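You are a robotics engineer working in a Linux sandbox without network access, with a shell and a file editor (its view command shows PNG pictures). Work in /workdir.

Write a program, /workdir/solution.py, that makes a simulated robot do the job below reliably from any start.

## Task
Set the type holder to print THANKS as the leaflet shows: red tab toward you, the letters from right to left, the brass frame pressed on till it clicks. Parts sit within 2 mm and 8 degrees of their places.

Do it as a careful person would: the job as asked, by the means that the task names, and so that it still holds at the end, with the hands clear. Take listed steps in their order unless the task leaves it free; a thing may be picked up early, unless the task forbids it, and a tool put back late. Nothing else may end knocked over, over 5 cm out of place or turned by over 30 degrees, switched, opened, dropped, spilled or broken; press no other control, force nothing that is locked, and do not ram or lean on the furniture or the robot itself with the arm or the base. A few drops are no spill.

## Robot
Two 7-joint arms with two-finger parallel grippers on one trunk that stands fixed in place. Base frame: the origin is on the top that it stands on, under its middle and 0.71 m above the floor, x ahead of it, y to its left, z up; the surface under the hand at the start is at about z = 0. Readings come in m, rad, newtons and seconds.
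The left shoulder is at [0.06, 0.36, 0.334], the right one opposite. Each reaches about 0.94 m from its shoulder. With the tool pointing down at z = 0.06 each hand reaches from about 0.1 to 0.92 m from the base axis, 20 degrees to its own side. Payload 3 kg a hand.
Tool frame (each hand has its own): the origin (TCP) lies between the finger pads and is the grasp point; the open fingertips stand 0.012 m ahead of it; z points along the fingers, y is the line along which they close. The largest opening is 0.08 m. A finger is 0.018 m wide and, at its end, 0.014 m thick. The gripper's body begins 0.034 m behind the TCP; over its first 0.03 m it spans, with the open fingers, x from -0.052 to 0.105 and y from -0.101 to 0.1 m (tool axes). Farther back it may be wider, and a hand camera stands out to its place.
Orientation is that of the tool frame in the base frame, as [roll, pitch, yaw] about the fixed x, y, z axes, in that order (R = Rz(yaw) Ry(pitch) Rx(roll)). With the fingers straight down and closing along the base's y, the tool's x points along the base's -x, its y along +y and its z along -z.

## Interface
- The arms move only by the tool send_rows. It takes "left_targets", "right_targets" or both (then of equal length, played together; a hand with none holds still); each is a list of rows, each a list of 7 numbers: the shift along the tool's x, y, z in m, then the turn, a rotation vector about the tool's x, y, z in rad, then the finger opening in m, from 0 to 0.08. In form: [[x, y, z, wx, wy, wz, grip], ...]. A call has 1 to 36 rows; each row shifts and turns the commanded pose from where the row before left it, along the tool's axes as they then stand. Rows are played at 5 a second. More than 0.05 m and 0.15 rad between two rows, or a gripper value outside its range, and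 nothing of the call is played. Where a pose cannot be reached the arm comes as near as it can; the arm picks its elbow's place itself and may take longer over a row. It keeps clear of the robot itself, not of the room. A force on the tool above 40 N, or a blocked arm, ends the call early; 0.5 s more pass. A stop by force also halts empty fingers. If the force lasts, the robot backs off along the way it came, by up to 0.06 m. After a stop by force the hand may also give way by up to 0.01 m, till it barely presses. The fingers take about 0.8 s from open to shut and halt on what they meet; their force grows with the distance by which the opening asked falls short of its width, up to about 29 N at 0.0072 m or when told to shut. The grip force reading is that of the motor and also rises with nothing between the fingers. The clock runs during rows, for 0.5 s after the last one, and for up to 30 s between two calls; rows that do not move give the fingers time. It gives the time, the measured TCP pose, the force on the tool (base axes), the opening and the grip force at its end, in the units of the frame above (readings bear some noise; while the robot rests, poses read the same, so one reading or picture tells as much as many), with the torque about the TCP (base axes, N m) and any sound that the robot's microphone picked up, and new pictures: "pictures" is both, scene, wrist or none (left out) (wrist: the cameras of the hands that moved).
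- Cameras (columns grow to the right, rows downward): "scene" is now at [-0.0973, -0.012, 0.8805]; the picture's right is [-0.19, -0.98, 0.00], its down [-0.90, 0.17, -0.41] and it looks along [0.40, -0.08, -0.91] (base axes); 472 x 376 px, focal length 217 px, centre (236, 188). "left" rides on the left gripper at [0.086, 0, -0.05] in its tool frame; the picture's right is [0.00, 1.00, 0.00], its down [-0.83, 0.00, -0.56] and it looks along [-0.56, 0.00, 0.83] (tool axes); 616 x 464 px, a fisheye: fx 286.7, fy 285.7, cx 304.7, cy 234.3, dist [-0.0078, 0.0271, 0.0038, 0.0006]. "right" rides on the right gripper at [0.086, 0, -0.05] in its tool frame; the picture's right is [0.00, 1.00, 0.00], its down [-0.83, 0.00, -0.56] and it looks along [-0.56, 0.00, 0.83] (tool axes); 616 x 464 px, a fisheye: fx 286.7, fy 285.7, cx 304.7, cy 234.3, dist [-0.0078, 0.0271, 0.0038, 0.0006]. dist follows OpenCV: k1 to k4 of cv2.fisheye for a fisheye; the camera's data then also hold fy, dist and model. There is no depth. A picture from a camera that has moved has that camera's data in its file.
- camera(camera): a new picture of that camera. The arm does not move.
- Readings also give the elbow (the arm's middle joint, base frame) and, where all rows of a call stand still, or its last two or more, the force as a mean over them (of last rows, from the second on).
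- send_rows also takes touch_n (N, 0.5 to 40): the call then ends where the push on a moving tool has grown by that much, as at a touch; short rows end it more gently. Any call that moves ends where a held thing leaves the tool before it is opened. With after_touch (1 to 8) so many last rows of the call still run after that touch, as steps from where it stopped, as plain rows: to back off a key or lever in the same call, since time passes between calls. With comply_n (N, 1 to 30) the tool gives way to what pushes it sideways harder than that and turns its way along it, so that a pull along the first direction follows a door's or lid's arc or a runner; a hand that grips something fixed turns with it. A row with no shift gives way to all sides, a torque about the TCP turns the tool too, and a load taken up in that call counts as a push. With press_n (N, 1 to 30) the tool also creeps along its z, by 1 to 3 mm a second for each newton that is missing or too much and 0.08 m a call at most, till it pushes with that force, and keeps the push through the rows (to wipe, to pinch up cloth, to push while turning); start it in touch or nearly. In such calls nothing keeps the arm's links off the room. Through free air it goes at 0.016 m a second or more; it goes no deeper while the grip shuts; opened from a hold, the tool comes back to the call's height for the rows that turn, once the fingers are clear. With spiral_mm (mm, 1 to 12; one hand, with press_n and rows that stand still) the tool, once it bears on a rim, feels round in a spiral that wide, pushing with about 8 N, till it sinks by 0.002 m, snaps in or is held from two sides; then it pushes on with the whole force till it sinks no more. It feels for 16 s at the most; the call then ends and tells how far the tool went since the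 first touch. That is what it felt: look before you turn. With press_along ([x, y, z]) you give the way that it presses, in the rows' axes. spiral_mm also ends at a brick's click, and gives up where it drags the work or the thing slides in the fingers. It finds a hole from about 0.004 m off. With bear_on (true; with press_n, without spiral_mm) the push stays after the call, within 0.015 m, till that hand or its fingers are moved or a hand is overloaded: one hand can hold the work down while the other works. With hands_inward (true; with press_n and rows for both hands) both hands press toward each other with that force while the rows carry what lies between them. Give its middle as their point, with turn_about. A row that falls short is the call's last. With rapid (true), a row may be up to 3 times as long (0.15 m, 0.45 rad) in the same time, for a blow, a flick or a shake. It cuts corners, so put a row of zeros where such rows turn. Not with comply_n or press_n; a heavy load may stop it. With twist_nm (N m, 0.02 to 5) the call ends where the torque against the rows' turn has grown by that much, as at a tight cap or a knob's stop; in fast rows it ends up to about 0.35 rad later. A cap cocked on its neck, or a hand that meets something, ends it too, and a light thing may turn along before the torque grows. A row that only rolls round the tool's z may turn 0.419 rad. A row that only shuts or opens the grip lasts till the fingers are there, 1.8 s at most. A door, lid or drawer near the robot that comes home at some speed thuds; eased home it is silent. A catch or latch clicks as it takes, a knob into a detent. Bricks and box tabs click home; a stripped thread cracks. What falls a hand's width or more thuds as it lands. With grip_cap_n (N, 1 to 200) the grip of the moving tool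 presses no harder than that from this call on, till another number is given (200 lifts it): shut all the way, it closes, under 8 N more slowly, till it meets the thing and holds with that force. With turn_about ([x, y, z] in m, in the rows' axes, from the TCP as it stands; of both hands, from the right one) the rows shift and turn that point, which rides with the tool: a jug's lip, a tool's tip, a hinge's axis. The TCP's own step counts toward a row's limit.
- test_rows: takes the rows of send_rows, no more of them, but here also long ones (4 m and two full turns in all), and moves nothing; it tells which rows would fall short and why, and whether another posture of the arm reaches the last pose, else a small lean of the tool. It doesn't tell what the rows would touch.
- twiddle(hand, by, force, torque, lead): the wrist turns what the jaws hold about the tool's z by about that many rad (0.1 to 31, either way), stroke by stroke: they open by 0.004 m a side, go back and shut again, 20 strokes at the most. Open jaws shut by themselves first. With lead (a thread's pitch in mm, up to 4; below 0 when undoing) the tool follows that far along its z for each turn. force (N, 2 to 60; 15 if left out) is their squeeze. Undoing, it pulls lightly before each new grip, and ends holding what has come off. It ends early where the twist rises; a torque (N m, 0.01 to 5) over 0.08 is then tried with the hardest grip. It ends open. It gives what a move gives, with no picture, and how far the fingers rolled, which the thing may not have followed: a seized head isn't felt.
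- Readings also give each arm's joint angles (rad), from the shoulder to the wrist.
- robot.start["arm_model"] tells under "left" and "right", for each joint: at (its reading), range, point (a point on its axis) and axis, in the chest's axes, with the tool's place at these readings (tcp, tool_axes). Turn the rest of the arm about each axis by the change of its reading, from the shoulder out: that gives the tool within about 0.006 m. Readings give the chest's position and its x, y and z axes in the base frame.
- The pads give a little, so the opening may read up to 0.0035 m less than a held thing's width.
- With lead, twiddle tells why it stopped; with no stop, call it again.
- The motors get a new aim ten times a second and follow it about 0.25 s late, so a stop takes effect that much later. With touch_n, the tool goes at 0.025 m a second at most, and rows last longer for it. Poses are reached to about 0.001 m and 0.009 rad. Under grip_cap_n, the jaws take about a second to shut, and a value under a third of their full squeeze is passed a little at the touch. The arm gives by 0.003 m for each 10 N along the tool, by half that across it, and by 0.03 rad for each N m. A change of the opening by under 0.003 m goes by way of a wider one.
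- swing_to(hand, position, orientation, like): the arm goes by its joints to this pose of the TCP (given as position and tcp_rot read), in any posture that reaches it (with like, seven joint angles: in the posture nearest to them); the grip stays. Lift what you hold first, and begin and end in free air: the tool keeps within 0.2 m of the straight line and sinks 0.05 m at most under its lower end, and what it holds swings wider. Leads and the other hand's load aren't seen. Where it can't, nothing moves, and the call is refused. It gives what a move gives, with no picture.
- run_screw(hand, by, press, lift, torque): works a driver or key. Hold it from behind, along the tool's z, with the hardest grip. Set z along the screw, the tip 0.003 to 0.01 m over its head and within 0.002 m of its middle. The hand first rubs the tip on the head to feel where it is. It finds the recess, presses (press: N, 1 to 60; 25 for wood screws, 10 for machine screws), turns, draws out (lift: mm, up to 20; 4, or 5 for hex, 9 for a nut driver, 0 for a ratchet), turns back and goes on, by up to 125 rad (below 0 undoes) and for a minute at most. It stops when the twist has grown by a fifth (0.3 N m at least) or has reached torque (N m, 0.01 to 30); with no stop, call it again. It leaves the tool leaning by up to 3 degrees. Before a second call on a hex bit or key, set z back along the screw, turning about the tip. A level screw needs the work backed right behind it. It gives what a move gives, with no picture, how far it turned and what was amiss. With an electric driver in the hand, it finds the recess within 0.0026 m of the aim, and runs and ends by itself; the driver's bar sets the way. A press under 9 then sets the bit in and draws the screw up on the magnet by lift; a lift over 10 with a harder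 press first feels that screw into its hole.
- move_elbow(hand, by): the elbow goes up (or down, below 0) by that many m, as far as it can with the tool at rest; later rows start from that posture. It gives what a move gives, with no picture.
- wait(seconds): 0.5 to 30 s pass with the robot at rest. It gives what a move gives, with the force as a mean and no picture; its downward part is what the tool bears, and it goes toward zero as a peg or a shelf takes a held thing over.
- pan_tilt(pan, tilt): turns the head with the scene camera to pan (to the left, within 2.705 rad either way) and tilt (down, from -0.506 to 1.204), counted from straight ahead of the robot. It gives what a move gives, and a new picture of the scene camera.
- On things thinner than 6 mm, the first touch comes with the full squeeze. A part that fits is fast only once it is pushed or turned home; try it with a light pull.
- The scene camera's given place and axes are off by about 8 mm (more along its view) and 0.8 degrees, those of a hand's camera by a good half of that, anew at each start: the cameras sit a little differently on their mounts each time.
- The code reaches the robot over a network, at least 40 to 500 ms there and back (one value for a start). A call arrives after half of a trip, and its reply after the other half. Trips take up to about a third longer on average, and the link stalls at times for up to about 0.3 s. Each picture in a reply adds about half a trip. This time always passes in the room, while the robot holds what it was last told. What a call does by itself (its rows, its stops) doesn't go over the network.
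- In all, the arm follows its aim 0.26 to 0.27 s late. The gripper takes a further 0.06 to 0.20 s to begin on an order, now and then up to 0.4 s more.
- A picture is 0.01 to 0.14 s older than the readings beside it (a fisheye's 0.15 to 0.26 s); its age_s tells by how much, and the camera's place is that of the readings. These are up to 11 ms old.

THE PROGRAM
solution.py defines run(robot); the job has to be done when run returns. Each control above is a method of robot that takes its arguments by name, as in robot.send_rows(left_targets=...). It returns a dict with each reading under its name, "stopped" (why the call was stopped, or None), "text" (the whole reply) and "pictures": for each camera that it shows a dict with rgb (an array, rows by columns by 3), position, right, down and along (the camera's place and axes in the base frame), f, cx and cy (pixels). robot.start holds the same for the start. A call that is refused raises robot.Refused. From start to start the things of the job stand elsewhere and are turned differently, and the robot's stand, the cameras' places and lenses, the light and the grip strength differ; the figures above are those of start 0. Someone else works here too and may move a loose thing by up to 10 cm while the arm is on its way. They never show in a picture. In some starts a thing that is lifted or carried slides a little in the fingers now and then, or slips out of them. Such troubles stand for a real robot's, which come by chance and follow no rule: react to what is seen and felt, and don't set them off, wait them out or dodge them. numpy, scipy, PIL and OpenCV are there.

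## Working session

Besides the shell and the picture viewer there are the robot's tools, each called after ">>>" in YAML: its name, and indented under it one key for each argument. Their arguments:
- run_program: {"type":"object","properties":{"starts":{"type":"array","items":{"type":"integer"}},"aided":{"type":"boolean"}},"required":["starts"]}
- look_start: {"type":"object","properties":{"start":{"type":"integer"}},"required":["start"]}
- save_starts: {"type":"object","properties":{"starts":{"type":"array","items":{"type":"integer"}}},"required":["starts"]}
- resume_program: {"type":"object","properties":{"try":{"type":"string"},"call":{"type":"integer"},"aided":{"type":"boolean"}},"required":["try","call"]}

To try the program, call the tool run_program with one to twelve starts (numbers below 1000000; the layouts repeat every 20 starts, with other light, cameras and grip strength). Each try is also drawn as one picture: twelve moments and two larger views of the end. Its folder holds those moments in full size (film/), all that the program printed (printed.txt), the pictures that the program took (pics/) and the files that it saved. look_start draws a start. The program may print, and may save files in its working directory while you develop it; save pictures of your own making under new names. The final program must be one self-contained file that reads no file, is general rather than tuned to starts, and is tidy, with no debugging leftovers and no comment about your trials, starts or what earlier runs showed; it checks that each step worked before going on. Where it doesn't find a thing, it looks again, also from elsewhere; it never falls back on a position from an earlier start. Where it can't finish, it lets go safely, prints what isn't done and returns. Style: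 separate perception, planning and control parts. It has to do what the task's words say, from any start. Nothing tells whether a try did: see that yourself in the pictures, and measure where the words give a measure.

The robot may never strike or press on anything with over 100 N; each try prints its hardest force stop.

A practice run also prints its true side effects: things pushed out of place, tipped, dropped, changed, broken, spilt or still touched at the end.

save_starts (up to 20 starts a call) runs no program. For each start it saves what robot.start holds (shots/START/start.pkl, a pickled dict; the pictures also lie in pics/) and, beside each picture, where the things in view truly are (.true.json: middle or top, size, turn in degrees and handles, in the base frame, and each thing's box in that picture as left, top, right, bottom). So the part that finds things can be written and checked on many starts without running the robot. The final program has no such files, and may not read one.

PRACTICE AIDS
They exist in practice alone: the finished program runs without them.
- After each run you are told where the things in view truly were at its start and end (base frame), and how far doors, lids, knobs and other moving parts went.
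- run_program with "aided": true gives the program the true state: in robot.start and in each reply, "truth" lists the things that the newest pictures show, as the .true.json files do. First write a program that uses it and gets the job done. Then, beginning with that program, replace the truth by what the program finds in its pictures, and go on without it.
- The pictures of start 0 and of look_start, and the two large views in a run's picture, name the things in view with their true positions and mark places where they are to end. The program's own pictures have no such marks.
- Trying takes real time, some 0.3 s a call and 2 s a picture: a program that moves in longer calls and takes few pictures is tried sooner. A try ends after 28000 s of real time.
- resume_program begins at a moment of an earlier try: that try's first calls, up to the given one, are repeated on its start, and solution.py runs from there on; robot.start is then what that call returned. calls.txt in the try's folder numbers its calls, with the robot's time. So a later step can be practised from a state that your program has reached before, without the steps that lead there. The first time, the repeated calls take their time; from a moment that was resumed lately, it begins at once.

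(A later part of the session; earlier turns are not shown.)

```bash
cd /workdir && cat src/c_views.py src/d_fitting.py src/g_blocks.py | grep -v '^$' ; cat dev/t18.py; cat dev/t10.py; ls data | tail -30
```

```text
# =============================================================================
# Perception: pictures
# =============================================================================
def ramp(values, zero, one):
    return np.clip((values - zero) / (one - zero), 0, 1)
def sample(image, pixels, how=cv2.INTER_LINEAR):
    """The image's values at an array of pixels of any shape; zero outside of it."""
    flat = np.asarray(pixels, np.float32).reshape(-1, 2)
    rows = np.pad(flat, ((0, 256 - len(flat) % 256), (0, 0))).reshape(-1, 256, 2)
    values = cv2.remap(image, rows, None, how).reshape(-1, *image.shape[2:])
    return values[:len(flat)].reshape(pixels.shape[:-1] + image.shape[2:])
def camera_pose(picture):
    left, _, right = np.linalg.svd(np.c_[picture["right"], picture["down"], picture["along"]])
    return pose(picture["position"], left @ right)
RED, WOOD, BRASS, DARK = range(4)
def colour_cues(rgb):
    """How red, wooden, brassy and dark grey each pixel is against the table's grey."""
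    logs = np.log(cv2.GaussianBlur(rgb.astype(np.float32), (0, 0), 0.6) + 4)
    tones = np.dstack([logs[..., 0] - logs[..., 1], logs[..., 1] - logs[..., 2], logs[..., 1]])
    bright = tones[::4, ::4].reshape(-1, 3)
    bright = bright[bright[:, 2] > np.percentile(bright[:, 2], 35)]
    grey = np.array([0.0, 0.02, 0.0])
    for radius in (0.2, 0.14, 0.08):
        near = np.hypot(*(bright - grey)[:, :2].T) < radius
        grey = np.median(bright[near], 0) if near.any() else grey
    red, yellow, light = np.moveaxis(tones - grey.astype(np.float32), 2, 0)
    brass = ramp(yellow, 0.45, 0.62) * ramp(red, 0.55, 0.42)
    return np.dstack([
        ramp(red - 0.7 * np.maximum(yellow, 0), 0.1, 0.7),
        ramp(red, 0.04, 0.15) * ramp(yellow, 0.08, 0.22) * ramp(red, 0.55, 0.4) * (1 - brass),
        brass,
        ramp(light, -0.2, -0.5) * ramp(np.hypot(red, yellow), 0.25, 0.12)])
class Lens:
    """A hand's fisheye camera; mount is its pose in the tool's frame."""
    def __init__(self, picture, tool):
        self.focal = np.array([picture["f"], picture["fy"]])
        self.centre = np.array([picture["cx"], picture["cy"]])
        self.distortion = np.array(picture["dist"], float)
        self.size = picture["rgb"].shape[1::-1]
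        self.given_mount = self.mount = inverse(tool) @ camera_pose(picture)
        self.calibrated = False
    def project(self, points):
        radius = np.hypot(points[..., 0], points[..., 1]) + 1e-12
        angle = np.arctan2(radius, points[..., 2])
        bent = angle * np.polyval([*self.distortion[::-1], 1], angle ** 2)
        return points[..., :2] * (bent / radius)[..., None] * self.focal + self.centre
    def derivative(self, points):
        """How each point's pixel moves with the point: n x 3 x 2."""
        step = 0.01 * MM
        moved = self.project(points[:, None] + step * np.eye(3))
        return (moved - self.project(points)[:, None]) / step
    def open_part(self, gap):
        """The pixels that show the room and not the gripper or the lens's rim."""
        coarse = 4
        columns, rows = (np.arange(0, length, coarse) + (coarse - 1) / 2 for length in self.size)
        bent = (np.dstack(np.meshgrid(columns, rows)) - self.centre) / self.focal
        angles = np.linspace(0, np.pi / 2, 90)
        table = angles * np.polyval([*self.distortion[::-1], 1], angles ** 2)
        angle = np.interp(np.linalg.norm(bent, axis=2), table, angles)
        rays = np.dstack([unit(bent) * np.sin(angle)[..., None], np.cos(angle)]).reshape(-1, 3)
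        padding = (1.5 if self.calibrated else 4) * MM * np.array([[-1], [1]])
        solids = np.vstack([finger_solids(gap), HAND_SOLIDS[:2]]) + padding
        hidden = hidden_by(solids, transform(self.mount, rays), self.mount[:3, 3])
        shown = ~hidden.reshape(angle.shape) & (angle < 63 * DEG)
        shown = cv2.resize(shown.astype(np.float32), self.size, interpolation=cv2.INTER_NEAREST)
        return cv2.erode(shown, np.ones((7, 7)), borderValue=0)
class View:
    """A picture from a hand's camera, with the tool's pose as it was taken."""
    def __init__(self, lens, rgb, tool, gap):
        self.lens, self.tool, self.gap = lens, tool, gap
        self.rgb = rgb.astype(np.float32)
        self.cues = colour_cues(rgb)
        self.update()
    def update(self):
        """To be called when the lens's mount has been corrected."""
        self.shown = self.lens.open_part(self.gap)
    @property
    def camera(self):
        return self.tool @ self.lens.mount
    @property
    def eye(self):
        return self.camera[:3, 3]
    def project(self, points):
        return self.lens.project(transform(inverse(self.camera), points))
    def sees(self, points, others=()):
        seen = sample(self.shown, self.project(points)) > 0.5
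        for other in others:
            seen &= ~other.hides(points, self.eye)
        return seen
    def pixels_of(self, grid, height):
        """The pixel of each cell of a level grid."""
        return grid.refine(self.project(grid.knots(height)))
class Grid:
    """Square cells on a level plane; rows run along x and columns along y."""
    KNOT = 7
    def __init__(self, middle, half_size, cell):
        self.cell = cell
        self.shape = tuple(2 * np.round(np.broadcast_to(half_size, 2) / cell).astype(int) + 1)
        self.origin = np.array(middle[:2]) - (np.array(self.shape) - 1) / 2 * cell
    def index(self, points):
        return np.round((points[..., :2] - self.origin) / self.cell).astype(int)
    def place(self, index, height=0.0):
        level = self.origin + np.asarray(index) * self.cell
        return np.concatenate([level, np.zeros_like(level[..., :1]) + height], -1)
    def cells(self, height=0.0):
        return self.place(np.moveaxis(np.indices(self.shape), 0, -1), height)
    def highest(self, points):
        """The height of the highest of the points in each cell."""
        heights, index = np.zeros(self.shape, np.float32), self.index(points)
        inside = self.holds(index)
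        np.maximum.at(heights, tuple(index[inside].T), points[inside, 2])
        return heights
    def read(self, layer, points):
        index = np.clip(self.index(points), 0, np.array(self.shape) - 1)
        return layer[index[..., 0], index[..., 1]]
    def grown(self, layer, radius):
        size = 2 * int(round(radius / self.cell)) + 1
        shape = cv2.MORPH_RECT if size <= 3 else cv2.MORPH_ELLIPSE
        return cv2.dilate(layer, cv2.getStructuringElement(shape, (size, size)))
    def holds(self, index):
        return ((index >= 0) & (index < self.shape)).all(-1)
    def knots(self, height):
        counts = np.array(self.shape) // self.KNOT + 2
        return self.place(np.moveaxis(np.indices(counts), 0, -1) * self.KNOT, height)
    def refine(self, at_knots):
        """Values at the knots, interpolated for every cell."""
        fine = cv2.resize(at_knots.astype(np.float32), None, fx=self.KNOT, fy=self.KNOT)
        skip = self.KNOT // 2
        return np.ascontiguousarray(fine[skip:skip + self.shape[0], skip:skip + self.shape[1]])
def mean_cues(views, grid, height):
    """The colour cues on a level plane, as a mean over the views that show it."""
    total, count = 0, 0
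    for view in views:
        pixels = view.pixels_of(grid, height)
        shown = sample(view.shown, pixels)[..., None]
        total, count = total + shown * sample(view.cues, pixels), count + shown
    return total / np.maximum(count, 1)
# =============================================================================
# Perception: fitting a model's edges to pictures
# =============================================================================
EDGE_CONTRAST = 0.035
PIXEL_NOISE = 1.5
def spread(level, height, tilt, yaw):
    """How far off a pose may be, in mm and degrees along the base's axes."""
    return np.r_[np.array([level, level, height]) * MM, np.array([tilt, tilt, yaw]) * DEG]
LOOSE, RESTING = spread(10, 10, 20, 20), spread(10, 0.1, 0.05, 10)
def moved(thing_pose, step):
    """The pose shifted along and turned about the base's axes, about its own origin."""
    return placed(turn(*step[3:]) @ thing_pose, thing_pose[:3, 3] + step[:3])
def visible_edges(thing, view, others=()):
    """The edges that the view shows, in the thing's own frame."""
    edges = thing.shape.edges
    edges = edges[~thing.hides(transform(thing.pose, edges.points), view.eye)]
    eye = transform(inverse(thing.pose), view.eye)
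    if thing.shape is BLOCK and thing.letter and unit(eye - LETTER_LEVEL * UP)[2] > 0.45:
        # The outline of a raised letter is its foot on the near side, its top on the far.
        raised = LETTER_EDGES[thing.letter]
        lift = -MM * np.tanh(8 * raised.outward @ unit(eye))
        edges += Edges(raised.points + lift[:, None] * UP, raised.along, raised.outward)
    return edges[view.sees(transform(thing.pose, edges.points), others)]
def edge_offsets(view, pixels, normals, reach, darker):
    """How far along its normal the picture's edge lies from each pixel, and its contrast."""
    steps = np.arange(-reach - 1, reach + 1.01, 0.5)
    line = pixels[:, None] + steps[:, None] * normals[:, None]
    aside = 1.2 * (normals[:, ::-1] * (1, -1))[:, None]
    profile = sum(sample(view.rgb, line + k * aside, cv2.INTER_CUBIC) for k in (-1, 0, 1)) / 3
    change = profile[:, 2:] - profile[:, :-2]
    strength = np.linalg.norm(change, axis=2) * ~(darker[:, None] & (change.sum(2) > 0))
    steps, rows = steps[1:-1], np.arange(len(pixels))
    peaks = (strength[:, 1:-1] >= strength[:, :-2]) & (strength[:, 1:-1] >= strength[:, 2:])
    favoured = strength[:, 1:-1] * peaks * np.exp(-(steps[1:-1] / reach) ** 2)
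    best = favoured.argmax(1) + 1
    before, peak, after = (strength[rows, best + k] for k in (-1, 0, 1))
    fraction = 0.5 * (before - after) / np.minimum(before - 2 * peak + after, -1e-6)
    brightness = np.linalg.norm(profile[rows, best + 1], axis=1) + 40
    return steps[best] + 0.5 * np.clip(fraction, -0.5, 0.5), peak * favoured.any(1) / brightness
class Matches:
    """Where a view shows the edges of a thing, searched near where they should be."""
    def __init__(self, thing, view, reach, others=()):
        edges = visible_edges(thing, view, others)
        seen_from = inverse(view.camera) @ thing.pose
        points = transform(seen_from, edges.points)
        rates = view.lens.derivative(points)
        along, outward = (np.einsum("ni,nij->nj", way @ seen_from[:3, :3].T, rates)
                          for way in (edges.along, edges.outward * (1, 1, 0)))
        normals = unit(along[:, ::-1] * (1, -1))
        self.normals = np.where((normals * outward).sum(1, keepdims=True) < 0, -normals, normals)
        self.view, self.points = view, edges.points
        self.offsets = self.contrast = np.zeros(len(points))
        pixels = view.lens.project(points)
        pocket_rim = (np.abs(edges.points[:, :2]) < (75 * MM, 20 * MM)).all(1)
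        darker = pocket_rim & (thing.shape is HOLDER)
        for other in others if darker.any() else ():
            darker &= other.gap_to(transform(thing.pose, edges.points)) > 2 * MM
        if len(points):
            self.offsets, self.contrast = edge_offsets(view, pixels, self.normals, reach, darker)
        self.targets = pixels + self.offsets[:, None] * self.normals
    def equations(self, thing_pose, tolerance):
        """Weighted misses in pixels, and their rates with the thing's and the camera's pose."""
        camera = self.view.camera
        world = transform(thing_pose, self.points)
        local = transform(inverse(camera), world)
        misses = ((self.targets - self.view.lens.project(local)) * self.normals).sum(1)
        rate = np.einsum("nij,nj->ni", self.view.lens.derivative(local), self.normals)
        world_rate = rate @ camera[:3, :3].T
        rates = np.c_[world_rate, np.cross(world - thing_pose[:3, 3], world_rate),
                      -rate, -np.cross(local, rate)]
        trust = ramp(self.contrast, 0.5 * EDGE_CONTRAST, 3 * EDGE_CONTRAST)
        weights = np.sqrt(trust / (1 + (misses / tolerance) ** 2)) / PIXEL_NOISE
        return misses * weights, rates * weights[:, None]
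def solve(thing_pose, matches, tolerance, anchor, prior, lens=None):
    """The pose that best meets the matches; with a lens, its mount is corrected too."""
    for _ in range(3):
        misses, rates = zip(*(match.equations(thing_pose, tolerance) for match in matches))
        misses, rates = np.concatenate(misses), np.vstack(rates)
        back = np.r_[anchor[:3, 3] - thing_pose[:3, 3],
                     Rotation.from_matrix(anchor[:3, :3] @ thing_pose[:3, :3].T).as_rotvec()]
        holds = prior if prior.ndim == 2 else np.diag(1 / prior)
        if lens:
            back = np.r_[back, offset(lens.mount, lens.given_mount)]
            holds = block_diag(holds, np.diag(1 / spread(5, 6, 0.7, 0.7)))
        step = np.linalg.lstsq(np.vstack([rates[:, :len(back)], holds]),
                               np.r_[misses, holds @ back], rcond=None)[0]
        thing_pose = moved(thing_pose, step[:6])
        if lens:
            lens.mount = lens.mount @ nudge(step[6:])
    return thing_pose
def fit(thing, views, prior=LOOSE, others=(), reaches=(4, 3, 2, 2), anchor=None):
    """The thing, moved till its edges lie on those in the pictures."""
    anchor = thing.pose if anchor is None else anchor
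    for reach in reaches:
        matches = [Matches(thing, view, reach, others) for view in views]
        thing = thing.at(solve(thing.pose, matches, reach / 4, anchor, prior))
    return thing
def agreement(thing, views, others=()):
    """The share of the thing's edges that the pictures show where they should be."""
    matches = [Matches(thing, view, 2, others) for view in views]
    hits = np.concatenate([ramp(match.contrast, 0.5 * EDGE_CONTRAST, 1.5 * EDGE_CONTRAST)
                           * ramp(np.abs(match.offsets), 1.5, 0.6) for match in matches])
    return hits.sum() / max(len(hits), 40)
# =============================================================================
# Perception: letter blocks
# =============================================================================
def turns_of(tilts, ways, yaw_step, yaw_range=360):
    """Turns of a block: tipped by each tilt about each level way of its own, then yawed."""
    return [turn(z=yaw * DEG) @ turn(*(tilt * DEG * np.array([np.cos(way * DEG), np.sin(way * DEG)])))
            for tilt in tilts for way in ways for yaw in range(0, yaw_range, yaw_step)]
UPRIGHT_TURNS = turns_of([0], [0], 10, 180)
RESTING_TURNS = (UPRIGHT_TURNS + turns_of([90], [90], 10) + turns_of([103], [0], 10)
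                 + turns_of([180], [0], 10, 180) + turns_of([30], [0, 45, 90, 135], 20))
OTHER_TURNS = turns_of([45, 65, 90, 120, 150], [0, 45, 90, 135], 20)
SMALL_TURNS = [turn(*(np.array(angles) * DEG)) for angles in itertools.product((-9, 0, 9), repeat=3)]
FACE = Grid((0, 0), 9 * MM, 0.75 * MM).cells(LETTER_LEVEL)
FACE_PRINTS = {(letter, quarter): np.rot90(ramp(gap_to_strokes(letter, FACE), 1.2 * MM, -0.6 * MM), quarter)
               for letter in STROKES for quarter in range(4)}
def read_letter(block, views, others=()):
    """The block with its letter, turned to suit it, and how sure that is (None if unseen)."""
    points = transform(block.pose, FACE)
    total = weights = 0
    for view in views:
        eye = transform(inverse(block.pose), view.eye) - LETTER_LEVEL * UP
        if unit(eye)[2] > 0.4:
            seen = view.sees(points.reshape(-1, 3), others).reshape(FACE.shape[:2])
            weight = seen * (unit(eye)[2] ** 3 / (eye @ eye))
            total = total + weight * sample(view.cues[..., RED].copy(), view.project(points))
            weights = weights + weight
    if np.mean(weights > 0) < 0.8:
        return block, None
    red = (total / (weights + 1e-9))[weights > 0]
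    scores = {key: unit(red - red.mean()) @ unit(face[weights > 0] - face[weights > 0].mean())
              for key, face in FACE_PRINTS.items()}
    letter, quarter = max(scores, key=scores.get)
    score = scores[letter, quarter] * ramp(red.std(), 0.05, 0.15)
    # The face of a lying block is often partly covered, which makes one letter look like another.
    if score < (0.65 if tilt_of(block.pose) < 55 * DEG else 0.86):
        return Thing(BLOCK, block.pose), score
    return Thing(BLOCK, block.pose @ turn(z=quarter * np.pi / 2), letter), score
def block_score(block, views, others=()):
    """How well edges and colours of the pictures bear the block out, up to 1."""
    points = transform(block.pose, WOOD_SPOTS)
    cues = np.vstack([sample(view.cues, view.project(points[view.sees(points, [block, *others])]))
                      for view in views])
    wooden = np.minimum(cues[:, WOOD] + cues[:, BRASS], 1).sum() / max(len(cues), 1)
    return agreement(block, views, others) * ramp(wooden, 0.3, 0.9)
def refine_block(block, views, others=(), prior=LOOSE):
    """(score, block) with the edges fitted and the letter read where it shows."""
    block = fit(block, views, prior, others, (3, 2, 2))
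    block, sureness = read_letter(block, views, others)
    block = fit(block, views, prior, others, (3, 2, 2))
    block, sureness = read_letter(block, views, others)
    factor = 0.9 if sureness is None else 0.6 + 0.4 * ramp(sureness, 0.3, 0.85)
    return block_score(block, views, others) * factor, block
def nearest_views(point, views, count):
    around = point + corners(box(24, 24, 20))
    usable = [view for view in views if view.sees(around).mean() > 0.8]
    return sorted(usable, key=lambda view: np.linalg.norm(view.eye - point))[:count]
def find_block(near, views, others=(), span=12 * MM):
    """(score, block) for the block that best explains the pictures near a point."""
    views = nearest_views(near, views, 6)
    best = (0, None)
    if len(views) < 2:
        return best
    lifts = np.arange(-12, 12.1, 2.5) * MM
    for turns, count, enough in ((UPRIGHT_TURNS, 1, 0.6), (RESTING_TURNS, 5, 0.6), (OTHER_TURNS, 4, 0)):
        tried = []
        for _, guess in sweep(BLOCK, turns, near, views, span, lifts):
            if len(tried) < count and all(turn_between(guess, other) > 25 * DEG for other in tried):
                tried.append(guess)
        for guess in tried:
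            closer = [small @ guess.pose for small in SMALL_TURNS]
            guess = sweep(BLOCK, closer, guess.position, views, 3 * MM, lifts[3:-3])[0][1]
            best = max(best, refine_block(guess, views, others), key=lambda pair: pair[0])
        if best[0] > enough and (turns is not UPRIGHT_TURNS or best[1].letter):
            break
    return best
def turn_between(first, second):
    """The angle between two things that look the same after a half turn."""
    return min(np.linalg.norm(offset(first.pose, second.pose @ turn(z=half))[3:]) for half in (0, np.pi))
def block_seeds(points, cues, views, grid, taken):
    """Places that may hold a block, likeliest first: raised warm edges, or wood off the board.
    taken holds the heights of what is known already.
    """
    warm = (cues[:, RED] + cues[:, WOOD] > 0.35) & (points[:, 2] > 15 * MM) & (points[:, 2] < 70 * MM)
    top = grid.highest(points[warm])
    wood = (mean_cues(views, grid, 12 * MM)[..., WOOD] > 0.7) & (grid.grown(taken, 4 * MM) == 0)
    raised, heights, wood = (cv2.GaussianBlur(layer.astype(np.float32), (0, 0), 7 * MM / grid.cell)
                             for layer in (top > 0, top, wood))
    strength = raised + 0.5 * wood
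    peaks = (strength == ndimage.maximum_filter(strength, int(16 * MM / grid.cell))) & (strength > 0.06)
    level = np.where(raised > 0.03, heights / (raised + 1e-9) - 10 * MM, 0)
    order = sorted(map(tuple, np.argwhere(peaks)), key=lambda peak: -strength[peak])
    return [grid.place(peak, max(level[peak], 13 * MM)) for peak in order]
from dv import *
from t7 import show
from t12 import arms_for
def load_sc(run,svn,filled=None):
    sc=unpack(pickle.load(open(f'/workdir/data/sc_{run}_{svn}.pkl','rb'))); arms=arms_for(f'/workdir/runs/{run}/{svn}.pkl',int(run.split('start')[1]))
    if filled is not None: sc.filled=set(range(filled)); sc.blocks=[b for b in sc.blocks if b.letter not in list(WORD[:filled])]
    return sc,arms
def near(sc,x,y): return min(sc.blocks,key=lambda b:np.hypot(b.position[0]-x/1e3,b.position[1]-y/1e3))
def later(pl,p,seats):
    l=pl.to_seats(seats,p.rest) if tilt_of(p.rest)<DEG else pl.block_onto_board(p.rest,STANDING)
    return '%.1f'%l[0].cost if l else '-'
def report(sc,arms,b):
    pl=Planner(sc,arms,b); seats=seats_for(sc.holder,b); print(' views',len(pl.letter_views()))
    for askew in (0,1):
        for n,lie in enumerate([STANDING]+LYING):
            t0=time.time(); P=pl.block_onto_board(b.pose,lie,askew)
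            if P: print('  ',askew,n,len(P),[show(p)+' '+str((p.rest[:2,3]*1e3).round())+' then '+later(pl,p,seats) for p in P[:10:5]],'t%.1f'%(time.time()-t0))
if __name__=='__main__':
    ims=[]
    for run,svn,f,x,y,l in (('026_start44','sv',2,458,2,None),('026_start41','sv3',None,186,96,'K'),('026_start41','sv',3,459,97,None)):
        sc,arms=load_sc(run,svn,f); b=near(sc,x,y); print(run,svn); report(sc,arms,b); ims.append(draw_scene(sc,1.2))
    save([cv2.resize(i,ims[0].shape[1::-1]) for i in ims],3)
from dv import *
from t9x import letter_scores
import sys
from multiprocessing import Pool
def one(f):
    V,g,B,T=svf(f)
    try: sc=read_scene(V,g,B)
    except Trouble as e: return f+' '+str(e)
    pickle.dump(pack(sc),open('/workdir/data/sc_'+f.split('/')[-2]+'_'+f.split('/')[-1],'wb'))
    out=[f]
    for b in sc.blocks:
        c=transform(b.pose,[0,0,.002]); x=min((x for x in T.values() if 'block' in x['name']),key=lambda x:np.linalg.norm(c-x['centre']),default=dict(name='????????',centre=c))
        s,_=letter_scores(b,nearest_views(b.position,V,6),sc.things(b,sc.board))
        out.append(f"  {x['name'][7]} d{np.linalg.norm(c-x['centre'])*1e3:.1f} tilt{tilt_of(b.pose)/DEG:.0f} read {b.letter} {s and [(a,k[0]) for a,k in s]}")
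    return '\n'.join(out)
if __name__=='__main__':
    with Pool(2) as p:
        for r in p.imap(one,sys.argv[1:]): print(r,flush=True)
sc_017_start3_sv.pkl
sc_017_start3_sv3.pkl
sc_026_start41_sv.pkl
sc_026_start41_sv3.pkl
sc_026_start41_sv4.pkl
sc_026_start41_sv5.pkl
sc_026_start44_sv.pkl
sc_026_start44_sv2.pkl
sc_026_start44_sv3.pkl
sc_026_start59_sv2.pkl
scene1.pkl
scene13.pkl
scene2.pkl
scene3.pkl
scene4.pkl
scene5.pkl
scene6.pkl
scene7.pkl
scene8.pkl
scene9.pkl
sv1.pkl
sv13.pkl
sv2.pkl
sv3.pkl
sv4.pkl
sv5.pkl
sv6.pkl
sv7.pkl
sv8.pkl
sv9.pkl
```

View /workdir/start0/pics/000_scene.png

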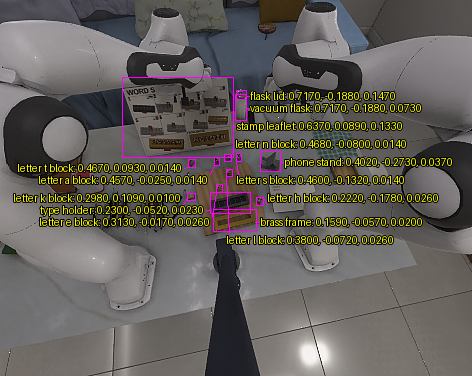

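```bash
cd /workdir && cat dev/dv.py dev/t12.py dev/hook_log.py mk.sh lg.sh; sed -n 1,20p dev/t7.py
```

```text
import sys; sys.path[:0]=['/workdir','/workdir/dev']
from lib import *
import lib, pickle, time
from data import load
from mont import mont
np.set_printoptions(precision=3,suppress=True,linewidth=200)
def toolof(d,h): return pose(d[h+'_position'],Rotation.from_euler('xyz',d[h+'_tcp_rot']).as_matrix())
def views_of(L):
    t,h,d=L[0]; lens=Lens(d['pictures'][h],toolof(d,h))
    V=[View(lens,d['pictures'][h]['rgb'],toolof(d,h),d[h+'_finger_gap']) for t,h,d in L]
    for v,l in zip(V,L): v.tag=l[0]
    return lens,V
def crop(view,things,centre=None,half=60,k=4,others=()):
    c=view.project(np.array(centre if centre is not None else things[0].position)); 
    M=np.array([[k,0,k*(half-c[0])],[0,k,k*(half-c[1])]])
    im=cv2.convertScaleAbs(cv2.warpAffine(view.rgb[...,::-1],M,(2*half*k,2*half*k),flags=cv2.INTER_CUBIC),alpha=1.4)
    for t in things:
        e=visible_edges(t,view,others)
        for u in view.project(transform(t.pose,e.points)): cv2.circle(im,tuple((M@np.r_[u,1]*16).astype(int)),16,(255,255,0),-1,cv2.LINE_AA,4)
    return im
def save(ims,cols,name='a'): cv2.imwrite(f'/workdir/v/{name}.png',mont(ims,cols))
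def calibrated(s):
    st,L,th=load(s); lens,V=views_of(L); lens.mount,H,F,B=pickle.load(open(f'/workdir/data/cal{s}.pkl','rb')); lens.calibrated=True
    [v.update() for v in V]
    return V,th,Thing(HOLDER,H),Thing(FRAME,F),Thing(BOARD,B)
def hcol(h):
    u=np.interp(h,[0,.012,.04,.08,.2],[0,70,170,220,255]).astype('u1'); im=cv2.applyColorMap(u,cv2.COLORMAP_TURBO); im[h<-.005]=0; return im
def ortho(V,g,z):
    S=[sample(v.rgb,v.pixels_of(g,z)) for v in V]; W=[sample(v.shown,v.pixels_of(g,z))[...,None] for v in V]
    return cv2.convertScaleAbs((sum(s*w for s,w in zip(S,W))/(sum(W)+1e-3))[...,::-1],alpha=1.3)
import glob,os
def sv(s):
    f=f'/workdir/data/sv{s}.pkl'
    if not os.path.exists(f): os.system(f"cp {sorted(glob.glob(f'/workdir/runs/*_start{s}/sv.pkl'))[-1]} {f}")
    d=pickle.load(open(f,'rb')); lenses=[]
    for l in d['lens']:
        o=Lens.__new__(Lens); o.__dict__.update(l); lenses.append(o)
    return [View(lenses[k],rgb,tool,gap) for k,rgb,tool,gap in d['views']],Thing(BOARD,d['board']),d['truth']
def pack(sc): return dict(grid=sc.grid,clutter=sc.clutter,board=sc.board.pose,holder=sc.holder.pose,frame=sc.frame.pose,blocks=[(b.pose,b.letter) for b in sc.blocks],filled=sc.filled)
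def unpack(d): return Scene(d['grid'],d['clutter'],Thing(BOARD,d['board']),Thing(HOLDER,d['holder']),Thing(FRAME,d['frame']),[Thing(BLOCK,p,l) for p,l in d['blocks']],set(d['filled']))
def scene_of(s): return unpack(pickle.load(open(f'/workdir/data/scene{s}.pkl','rb')))
def draw_scene(sc,k=1.0):
    h=np.maximum(sc.clutter,sc.grid.highest(np.vstack([t.skin for t in sc.things()]))); h=np.where(h>0,h,-1)
    return cv2.resize(hcol(h)[::-1,::-1],None,fx=k,fy=k,interpolation=0)
SH={s.name:s for s in (BLOCK,HOLDER,FRAME,BOARD)}
def ut(t): return Thing(SH[t[0]],t[1],t[2])
def uv(v):
    o=Lens.__new__(Lens); o.__dict__.update(v[3]); return View(o,v[0],v[1],v[2])
def rec(run,n):
    d=pickle.load(open(glob.glob(f'/workdir/runs/{run}/v{n:03d}_*.pkl')[0],'rb')); d['view']=uv(d['view']); d['thing']=ut(d['thing']); d['others']=[ut(o) for o in d.get('others',[])]; return d
def svf(f):
    d=pickle.load(open(f,'rb')); lenses=[]
    for l in d['lens']:
        o=Lens.__new__(Lens); o.__dict__.update(l); lenses.append(o)
    B=Thing(BOARD,d['board']); near, far = 0.09, B.position[0] + 0.38
    g = Grid(((near + far) / 2, B.position[1]), ((far - near) / 2, 0.37), 1.5 * MM)
    return [View(lenses[k],rgb,tool,gap) for k,rgb,tool,gap in d['views']],g,B,d['truth']
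from dv import *
from t7 import show
import types
def arms_for(f,s):
    st=pickle.load(open(f'/workdir/shots/{s%20}/start.pkl','rb')); d=pickle.load(open(f,'rb')); out=[]
    for side,l in zip(('right','left'),d['lens']):
        o=Lens.__new__(Lens); o.__dict__.update(l); out.append(types.SimpleNamespace(side=side,reach=Reach(st,side),lens=o))
    return out
if __name__=='__main__':
    sc=unpack(pickle.load(open('/workdir/data/sc_017_start16_sv3.pkl','rb'))); arms=arms_for('/workdir/runs/017_start16/sv5.pkl',16)
    b=next(b for b in sc.blocks if tilt_of(b.pose)>1 and b.position[1]<0)
    for n in (9,16,20,30,40):
        d=rec('017_start16',n); t=find_again(d['thing'],d['view'],d['others'],*d['a'],**d['k']); t.letter='H'; sc.replace(b,t); b=t
        pl=Planner(sc,arms,b); seats=seats_for(sc.holder,b)
        P=pl.block_onto_board(b.pose,STANDING); print(n,b.position,[(show(p),pl.leads_on(p,seats)) for p in P[:2]])
        P=pl.block_onto_board(d['thing'].pose,STANDING); print('  planned',d['thing'].position,[(show(p),pl.leads_on(p,seats)) for p in P[:2]])
    print([(x.letter,x.position) for x in sc.blocks])
    a=draw_scene(sc,1.5); b=draw_scene(unpack(pickle.load(open('/workdir/data/sc_017_start16_sv5.pkl','rb'))),1.5)
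    save([a,cv2.resize(b,a.shape[1::-1])],2)


# ---------------- dev hooks ----------------
import pickle, time as _time
_LOG=open('log.txt','w'); _T=[0.0]; _TR={}; _N=[0]; _V=[0]
def L(*a): print(f'[{_N[0]} {_T[0]:.0f}s]',*a,file=_LOG,flush=True)
def _mm(v): return np.round(np.asarray(v)*1e3,1).tolist()
def _d6(a,b): o=offset(a,b); return f'{_mm(o[:3])} {np.round(o[3:]/DEG,1).tolist()}'
class _Counting:
    def __init__(s,r): s._r=r; s.start=r.start; s.Refused=r.Refused
    def __getattr__(s,n):
        f=getattr(s._r,n)
        def g(**k):
            _N[0]+=1; r=f(**k)
            if n=='test_rows':
                if 'fall short' in r['text']: L('  test:',r['text'][:170])
                return r
            _T[0]=r.get('time_s',_T[0])
            for t in r.get('truth') or []: _TR[t['name']]=t
            extra=[l for l in r['text'].split('\n') if l.startswith(('stopped','heard','the right tool','the left tool')) or 'out of reach' in l]
            if extra or n!='send_rows': L('  >>',n,' | '.join(e[:125] for e in extra),'F',[r[h+'_contact_force'] for h in ('left','right') if h+'_targets' in k])
            return r
        return g
def _pv(v): return (v.rgb.astype('u1'),v.tool,v.gap,dict(vars(v.lens)))
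def _pt(t): return (t.shape.name,t.pose,t.letter)
def _dump(kind,view,**k):
    _V[0]+=1; pickle.dump(dict(view=_pv(view),**k),open(f'v{_V[0]:03d}_{kind}.pkl','wb')); return _V[0]
def _truth(t):
    c=transform(t.pose,{BLOCK:[0,0,.002],HOLDER:[0,0,-.011],FRAME:[0,0,-.007]}[t.shape])
    o=[x for x in _TR.values() if t.shape.name in x['name']]
    if not o: return ''
    x=min(o,key=lambda x:np.linalg.norm(c-x['centre'])); return f"truth {x['name'][:8]} {_mm(c-x['centre'])} tilt {x.get('tilt')}"
_rs=read_scene; _S=[0]
def read_scene(views,grid,board):
    ls=list(dict.fromkeys(v.lens for v in views)); _S[0]+=1
    pickle.dump(dict(views=[(ls.index(v.lens),v.rgb.astype('u1'),v.tool,v.gap) for v in views],lens=[vars(l) for l in ls],board=board.pose,truth=dict(_TR)),open('sv.pkl' if _S[0]==1 else f'sv{_S[0]}.pkl','wb'))
    sc=_rs(views,grid,board)
    L('SCENE filled',sc.filled,'holder',_mm(sc.holder.position),round(yaw_of(sc.holder.pose)/DEG,1),'frame',_mm(sc.frame.position),' '.join(f'{b.letter}@{b.position[0]*1e3:.0f},{b.position[1]*1e3:.0f},{b.position[2]*1e3:.0f}t{tilt_of(b.pose)/DEG:.0f}' for b in sc.blocks))
    return sc
_fa=find_again
def find_again(thing,view,others,*a,**k):
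    n=_dump('again',view,thing=_pt(thing),others=[_pt(o) for o in others],a=a,k=k)
    try: r=_fa(thing,view,others,*a,**k)
    except Trouble: L(f'  v{n} again',thing.shape.name,'FAILED',_truth(thing)); raise
    L(f'  v{n} again',thing.shape.name,'%.2f'%score_of(r,view,others),_d6(thing.pose,r.pose),_truth(r)); return r
_fh=find_held
def find_held(held,view):
    n=_dump('held',view,thing=_pt(held))
    r=_fh(held,view); w=r.at(view.tool@r.pose)
    L(f'  v{n} held','%.2f'%agreement(w,[view]),_d6(np.eye(4),r.pose@inverse(held.pose)),'gap %.1f'%(view.gap*1e3),_truth(w)); return r
_co=Mover.carry_out
def _carry(s):
    p=s.plan; t=p.thing.pose@p.hold; g=p.goal@p.hold; pit=lambda t: np.degrees(np.arcsin(t[2,0]))
    L(f"PLAN {p.thing.shape.name} {p.thing.letter} tilt{tilt_of(p.thing.pose)/DEG:.0f} {p.arm.side} c{p.cost:.1f} w{p.grips.width*1e3:.0f}/{p.grips.opening*1e3:.0f} y{p.arm.reach.yaw(t)/DEG:.0f}p{pit(t):.0f}>y{p.arm.reach.yaw(g)/DEG:.0f}p{pit(g):.0f}",'SEAT' if p.is_final else f"lean{np.linalg.norm(offset(p.rest,p.goal)[3:])/DEG:.0f} rest{tilt_of(p.rest)/DEG:.0f} at {_mm(p.rest[:2,3])}")
    _co(s)
Mover.carry_out=_carry
_pi=Mover.press_in
def _press(s,tool,*a):
    r=_pi(s,tool,*a); L('  pressed',_mm(s.arm.tool[:3,3]-tool[:3,3]),r); return r
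Mover.press_in=_press
_pb=pocket_block
def pocket_block(holder,index,views,others):
    r=_pb(holder,index,views,others)
    if len(views)==1: L('  pocket',index,r and (r.letter,round(seat_error(r,holder.pose@pocket(index),True)*1e3,1)))
    return r
_fo=frame_is_on
def frame_is_on(f,h):
    r=_fo(f,h)
    if distance(f.pose,h.pose)<.02: L('  frame_is_on',r,_d6(h.pose@FRAME_SEAT,f.pose))
    return r
_ti=Trouble.__init__
def _tinit(s,*a): _ti(s,*a); L('TROUBLE',*a)
Trouble.__init__=_tinit
_run=run
def run(robot):
    t0=_time.time(); _run(_Counting(robot)); L('END real %.0f s'%(_time.time()-t0))
_lt=Job.learn_from_trouble
def _learn(s):
    import sys,traceback
    if not isinstance(sys.exc_info()[1],Trouble): L('TROUBLE EXC',traceback.format_exc())
    _lt(s)
Job.learn_from_trouble=_learn
_rr=reread
def reread(t,v,o):
    r=_rr(t,v,o)
    if r.letter!=t.letter: L('  READ',t.letter,'->',r.letter)
    return r
#!/bin/bash
cd /workdir && ./build.sh && cat lib.py dev/hook_log.py > solution.py && python -c "import solution" && rm -f log.txt
#!/bin/bash
# compact log view
sed 's/the force on the tool changed by as much as was asked.*F/TOUCH F/; s/stopped in row/row/; s/; the comm[a-z ]*//; s/tool went since the first touch/went/; s/it sank and bears again, or is held from two sides/sank/; s/send_rows //; s/np.float64//; s/-0\.0\([],]\)/0\1/g; s/ 0\.0\([],]\)/ 0\1/g; s/\[0\.0,/[0,/g; s/, /,/g' /workdir/runs/$1/log.txt | grep -v swing_to | cut -c1-${2:-200}
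from dv import *
import types
def arms_of(s):
    st=pickle.load(open(f'/workdir/shots/{s%20}/start.pkl','rb')); d=pickle.load(open(f'/workdir/data/sv{s}.pkl','rb')); out=[]
    for side,l in zip(('right','left'),d['lens']):
        o=Lens.__new__(Lens); o.__dict__.update(l); out.append(types.SimpleNamespace(side=side,reach=Reach(st,side),lens=o))
    return out
def show(p):
    t=p.thing.pose@p.hold; g=p.goal@p.hold
    pit=lambda t: np.degrees(np.arcsin(t[2,0]))
    return f"{p.arm.side[0]} c{p.cost:.1f} w{p.grips.width*1e3:.0f}/{p.grips.opening*1e3:.0f} y{p.arm.reach.yaw(t)/DEG:.0f}p{pit(t):.0f}>y{p.arm.reach.yaw(g)/DEG:.0f}p{pit(g):.0f} lean{np.linalg.norm(offset(p.rest,p.goal)[3:])/DEG:.0f} rest{tilt_of(p.rest)/DEG:.0f}"
if __name__=='__main__':
  for s in map(int,sys.argv[1:]):
    sc=scene_of(s); arms=arms_of(s); print('==',s,'ready',holder_is_ready(sc))
    if not holder_is_ready(sc):
        t0=time.time(); P=Planner(sc,arms,sc.holder).nearby_places(); print(' holder',P and (show(P[0]),(P[0].goal[:3,3]-sc.holder.position).round(3)),'t%.1f'%(time.time()-t0))
        if P: sc.holder.pose=P[0].goal
    for b in sorted(sc.blocks,key=lambda b:(WORD+'EL').index(b.letter) if b.letter else 2.5):
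        if b.letter and b.letter not in WORD: continue
        i=WORD.index(b.letter) if b.letter else 2; sc.filled=set(range(i)); seat=sc.holder.pose@pocket(i); seats=[seat]+[seat@turn(z=np.pi)]*((b.letter or 'H') in HALF_TURN_LETTERS)
```

```bash
cd /workdir && ./lg.sh 026_start44 170 | grep -E "SCENE|PLAN|TROUBLE|READ|END|test:|out of reach|FAILED" | head -70
```

```text
[55 97s] SCENE filled set() holder [253.4,-45.6,34.0] -90.5 frame [157.3,-41.7,26.6] None@458,2,10t89 S@346,144,17t30 H@476,39,12t0 T@471,-96,12t0 E@334,-16,24t0 L@396,-7
[56 97s] PLAN block T tilt0 left c0.8 w20/32 y20p-5>y-181p-5 SEAT
[78 177s] PLAN block H tilt0 left c1.6 w20/32 y12p-15>y-90p-15 SEAT
[97 224s] PLAN frame None tilt0 left c3.3 w54/66 y-105p-5>y-90p-5 lean0 rest0 at [167.5,-92.7]
[111 247s] PLAN frame None tilt0 left c3.7 w54/66 y-90p-0>y-90p0 lean0 rest0 at [174.0,-38.8]
[124 268s] PLAN frame None tilt0 left c3.7 w54/66 y-90p-0>y-90p0 lean0 rest0 at [167.5,-92.7]
[138 289s] PLAN frame None tilt0 left c3.7 w54/66 y-90p-0>y-90p0 lean0 rest0 at [174.0,-38.8]
[153 311s] PLAN frame None tilt0 left c3.7 w54/66 y-90p-0>y-90p0 lean0 rest0 at [167.5,-92.7]
[168 334s] PLAN frame None tilt0 left c3.8 w54/66 y-90p-0>y-90p0 lean0 rest0 at [174.0,-38.8]
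[181 355s] PLAN frame None tilt0 left c3.7 w54/66 y-90p-0>y-90p0 lean0 rest0 at [167.5,-92.7]
[197 380s] PLAN frame None tilt0 left c3.5 w54/59 y-90p-5>y-90p-5 lean0 rest0 at [168.0,-38.7]
[213 403s] PLAN frame None tilt0 left c3.6 w54/59 y-90p-0>y-90p0 lean0 rest0 at [167.5,-92.7]
[227 425s] PLAN frame None tilt0 left c3.7 w54/66 y-90p-0>y-90p0 lean0 rest0 at [174.0,-38.8]
[241 449s] TROUBLE the job is making no headway
[270 506s] SCENE filled {0,1} holder [250.3,-44.5,34.0] -92.1 frame [173.5,-38.2,26.5] None@457,2,10t88 None@236,151,13t102 S@346,144,17t30 E@333,-16,24t0 L@396,-77,24t0 
[273 532s]   READ None -> K
[276 543s] PLAN block None tilt88 left c0.8 w20/32 y9p-7>y-90p-5 lean0 rest90 at [316.6,-106.1]
[299 599s] PLAN block None tilt91 right c5.0 w28/40 y180p-15>y68p53 lean20 rest103 at [333.1,28.7]
[306 616s]   >> right hand out of reach,approached as far as the arm can: row 15 (row 15: joint 1 at its end (1 is at the shoulder); short b F [[-0.5,0.3,0]]
[307 617s]   >> move_elbow right hand out of reach,approached as far as the arm can: row 1 F []
[308 618s]   >> right hand out of reach,approached as far as the arm can: row 1 (row 1: joint 1 at its end (1 is at the shoulder); short by  F [[0.4,-0.1,-0.1]]
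[308 618s] TROUBLE the right hand did not get there (out of reach)
[343 686s] SCENE filled {0,1} holder [250.4,-44.6,34.1] -91.9 frame [173.4,-38.3,26.5] S@346,144,17t29 None@236,150,14t103 None@318,-107,22t90 E@333,-16,24t0 L@396,-77,24
[346 716s]   READ None -> K
[350 720s] PLAN block None tilt90 right c4.9 w28/40 y0p-15>y97p53 lean20 rest103 at [362.8,28.4]
[360 742s]   >> right hand out of reach,approached as far as the arm can: row 7 (row 7: joint 5,6 at its end (1 is at the shoulder); short  F [[0.2,-0.4,-0.8]]
[361 743s]   >> move_elbow right hand out of reach,approached as far as the arm can: row 1 F []
[362 744s]   >> right hand out of reach,approached as far as the arm can: row 1 (row 1: joint 5,6 at its end (1 is at the shoulder); short  F [[-0.6,-0.8,-0.5]]
[362 744s] TROUBLE the right hand did not get there (out of reach)
[363 745s]   >> right hand out of reach,approached as far as the arm can: row 1 (row 1: joint 5,6 at its end (1 is at the shoulder); short  F [[0.5,0.3,-0.6]]
[364 746s]   >> move_elbow right hand out of reach,approached as far as the arm can: row 1 F []
[365 747s]   >> right hand out of reach,approached as far as the arm can: row 1 (row 1: joint 5,6 at its end (1 is at the shoulder); short  F [[0,0.6,0.4]]
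[365 747s] TROUBLE the right hand did not get there (out of reach)
[369 758s]   >> right hand out of reach,approached as far as the arm can: row 1 (row 1: joint 5,6 at its end (1 is at the shoulder); short  F [[-1.0,-0.2,0.6]]
[370 758s]   >> right hand out of reach,approached as far as the arm can: row 1 (row 1: joint 5,6 at its end (1 is at the shoulder); short  F [[-0.8,0.1,-0.5]]
[371 760s]   >> right hand out of reach,approached as far as the arm can: row 1 (row 1: joint 5,6 at its end (1 is at the shoulder); short  F [[-0.6,0.3,-0.4]]
[398 814s] SCENE filled {0,1} holder [250.3,-44.6,34.0] -91.9 frame [173.3,-38.1,26.5] S@346,144,17t30 None@236,150,14t103 None@321,-74,22t91 E@333,-16,24t0 L@395,-77,24t
[401 837s]   READ None -> K
[404 841s]   READ None -> A
[405 841s] PLAN block A tilt91 right c2.2 w20/32 y116p-16>y165p55 lean20 rest0 at [362.9,58.4]
[422 875s] PLAN block A tilt0 left c0.6 w20/32 y-193p-0>y-92p0 SEAT
[441 910s] PLAN block N tilt0 left c0.6 w20/32 y-41p0>y-92p0 SEAT
[464 954s] PLAN block K tilt103 right c1.0 w20/32 y96p-3>y-0p-3 lean0 rest103 at [405.6,-152.1]
[478 981s] PLAN block K tilt103 right c1.9 w20/32 y1p-28>y90p51 lean24 rest0 at [407.8,42.9]
[492 1006s] PLAN block K tilt0 right c0.6 w20/32 y180p0>y89p-0 SEAT
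[509 1038s] PLAN block S tilt30 right c0.7 w20/32 y128p0>y88p-0 SEAT
[529 1082s] PLAN frame None tilt0 left c1.6 w54/66 y-90p0>y-91p0 SEAT
[551 1120s] END real 1202 s
```

```bash
cd /workdir && for d in runs/01[6-8]_* runs/021_* runs/026_*; do n=$(basename $d); [ -f $d/log.txt ] && echo "$n: $(grep -E 'PLAN|TROUBLE' $d/log.txt | sed -E 's/.*PLAN block (\S+) tilt([0-9]+) \S+ c([0-9.]+).*SEAT/\1/; s/.*PLAN block (\S+) tilt([0-9]+) \S+ c([0-9.]+).*rest([0-9]+).*/(\1 \2>\4 c\3)/; s/.*PLAN frame.*c([0-9.]+) w.*SEAT/F\1/; s/.*PLAN frame.*/(f)/; s/.*PLAN holder.*/(h)/; s/.*TROUBLE.*/!/' | tr '\n' ' ' | cut -c1-230)"; done
```

```text
016_start0: T ! T ! (T 91>90 c0.7) (T 89>0 c1.4) T H A (N 0>0 c0.1) N (K 93>0 c2.3) K S ! F1.8 
017_start11: T (None 180>90 c1.4) (H 90>0 c2.1) H A (N 98>90 c2.6) (N 90>0 c1.9) ! ! (N 91>0 c2.1) N K S F1.3 ! 
017_start12: (h) (T 103>103 c0.0) (T 104>0 c1.6) T (H 0>0 c0.0) H (A 0>0 c0.0) A N K (S 0>0 c0.6) ! (S 0>0 c0.2) S F0.9 
017_start16: T ! ! (None 90>90 c1.0) (H 91>90 c0.9) (H 91>90 c0.9) (H 90>90 c0.9) (H 91>90 c0.9) (H 90>90 c0.7) (H 90>90 c0.7) (H 89>90 c0.7) (H 90>90 c0.7) (H 90>90 c0.7) (H 90>90 c0.7) (H 90>90 c0.7) (H 90>90 c0.7) (H 90>90 c0.7) (H 89>90 c0
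017_start3: (h) T ! T ! (None 90>90 c0.8) (H 90>90 c0.7) (H 90>0 c2.3) H A N K ! K ! K S F0.9 
018_start1: (T 103>0 c1.5) T (H 0>0 c2.7) H A (S 0>0 c0.5) (None 90>90 c0.7) ! (None 89>90 c0.8) (N 91>0 c2.6) N ! ! (K 104>103 c2.3) (K 104>0 c2.3) K S F1.6 
018_start13: T (H 103>103 c0.7) (H 102>0 c2.3) H A (N 103>103 c0.1) (N 103>0 c2.4) N K S F1.7 
018_start17: (T 89>0 c2.5) T H A N ! (N 91>0 c2.5) N (K 0>0 c0.3) K S F1.6 
018_start2: T (H 0>0 c0.1) H (A 0>0 c0.1) A (N 104>103 c0.0) (N 103>0 c1.6) N K ! (K 0>0 c0.0) K ! K S F1.3 
018_start5: (h) T H (A 90>90 c1.5) (A 89>0 c2.4) A ! A ! ! (f) ! (A 72>0 c2.9) A (N 0>0 c0.3) N (K 103>103 c2.5) (K 103>0 c1.3) K S F1.0 
018_start9: T H (A 101>0 c2.4) A (N 0>0 c0.0) N (K 44>0 c0.7) K S F1.1 
021_start24: T H (K 0>0 c0.0) (None 90>90 c0.8) (A 90>0 c1.8) A N K S ! ! ! ! ! ! ! ! ! ! ! ! ! ! 
021_start26: T H A N K (S 103>103 c0.0) (S 103>0 c2.2) S F1.4 
021_start27: T ! (T 90>0 c1.4) T (H 0>0 c0.3) H (A 103>103 c0.1) ! ! (None 102>103 c2.2) ! (A 103>103 c1.0) (A 103>0 c1.5) A N (K 90>90 c0.7) (K 90>0 c2.2) K S F1.3 
021_start28: (None 93>90 c0.9) (T 90>0 c2.1) T (H 0>0 c0.0) H (A 0>0 c0.5) A N (K 0>0 c0.3) K S F2.0 
021_start30: T ! T H A N (K 0>0 c0.0) K S ! S F2.9 
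021_start34: (T 35>0 c0.2) T H (N 0>0 c0.0) (None 103>103 c2.3) (A 103>0 c1.3) A N K S F1.4 
021_start35: (H 0>0 c0.5) (T 103>103 c2.5) (T 102>0 c1.6) ! (T 104>103 c0.0) (T 103>0 c1.5) T H A N (K 0>0 c0.0) K S F2.0 
021_start38: (None 103>0 c2.5) T H (A 90>90 c1.0) (A 89>0 c1.6) A N K (S 33>0 c0.5) ! (S 33>0 c0.6) S F1.3 
021_start39: T H A N (K 0>0 c1.0) K S F1.3 ! F1.9 ! (h) ! (h) ! (h) ! F1.8 ! F2.6 ! F2.7 
026_start40: T H A (N 0>0 c0.1) N (K 91>0 c2.2) K S F2.0 
026_start41: (T 103>0 c1.6) T (H 0>0 c2.7) H A (S 0>0 c0.5) ! (None 90>90 c0.7) (N 91>0 c2.4) N ! ! ! (K 103>103 c0.1) (K 102>0 c0.8) K S F1.9 
026_start42: (T 0>0 c0.5) T (H 0>0 c0.1) H (A 0>0 c0.1) A (N 103>103 c0.0) (N 104>0 c1.7) N N (K 0>0 c0.0) K S F1.6 ! ! ! ! ! ! ! ! ! ! ! ! ! (None 119>103 c2.7) ! 
026_start43: (h) T (K 0>0 c0.0) (None 90>90 c0.8) ! (H 91>90 c3.7) (H 90>0 c2.1) H (A 0>0 c0.3) A N K S F1.2 
026_start44: T H (f) (f) (f) (f) (f) (f) (f) (f) (f) (f) ! (None 88>90 c0.8) (None 91>103 c5.0) ! (None 90>103 c4.9) ! ! (A 91>0 c2.2) A N (K 103>103 c1.0) (K 103>0 c1.9) K S F1.6 
026_start45: (h) T H (A 89>90 c1.2) (A 90>90 c0.7) (A 90>90 c0.7) (A 90>90 c0.7) (A 90>0 c2.9) A (N 0>0 c0.7) N (K 103>103 c0.4) (K 103>103 c0.0) (K 103>0 c2.1) K S F0.9 
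026_start49: T H (A 103>103 c0.0) (A 103>0 c2.2) A (N 0>0 c0.0) N (K 43>0 c0.8) K S F1.1 
026_start51: T (None 180>103 c0.4) (H 103>103 c0.0) (H 103>0 c1.8) H A (N 98>90 c2.5) (N 90>0 c1.8) N K S F1.8 
026_start52: (h) ! (None 102>103 c0.0) ! (T 103>103 c0.0) (T 102>0 c1.8) T (H 0>0 c0.0) H (A 0>0 c0.0) A N K (S 0>0 c0.6) S F1.1 
026_start53: T (H 103>103 c2.2) (H 103>0 c1.4) H A (N 103>103 c0.1) (N 103>0 c2.4) N K S F1.8 
026_start56: ! ! (None 93>0 c2.6) ! ! ! (None 92>0 c1.9) ! ! (None 92>0 c1.8) ! ! ! (None 92>90 c0.9) ! (None 93>90 c0.9) ! ! (None 91>0 c1.9) ! ! (None 91>0 c1.8) ! ! (None 91>0 c1.8) ! ! (None 91>0 c1.8) ! ! (None 91>0 c1.8) ! ! ! (None 92>0
026_start59: T H A N (K 0>0 c0.9) K S F1.5 ! F1.5 ! F1.9 
```

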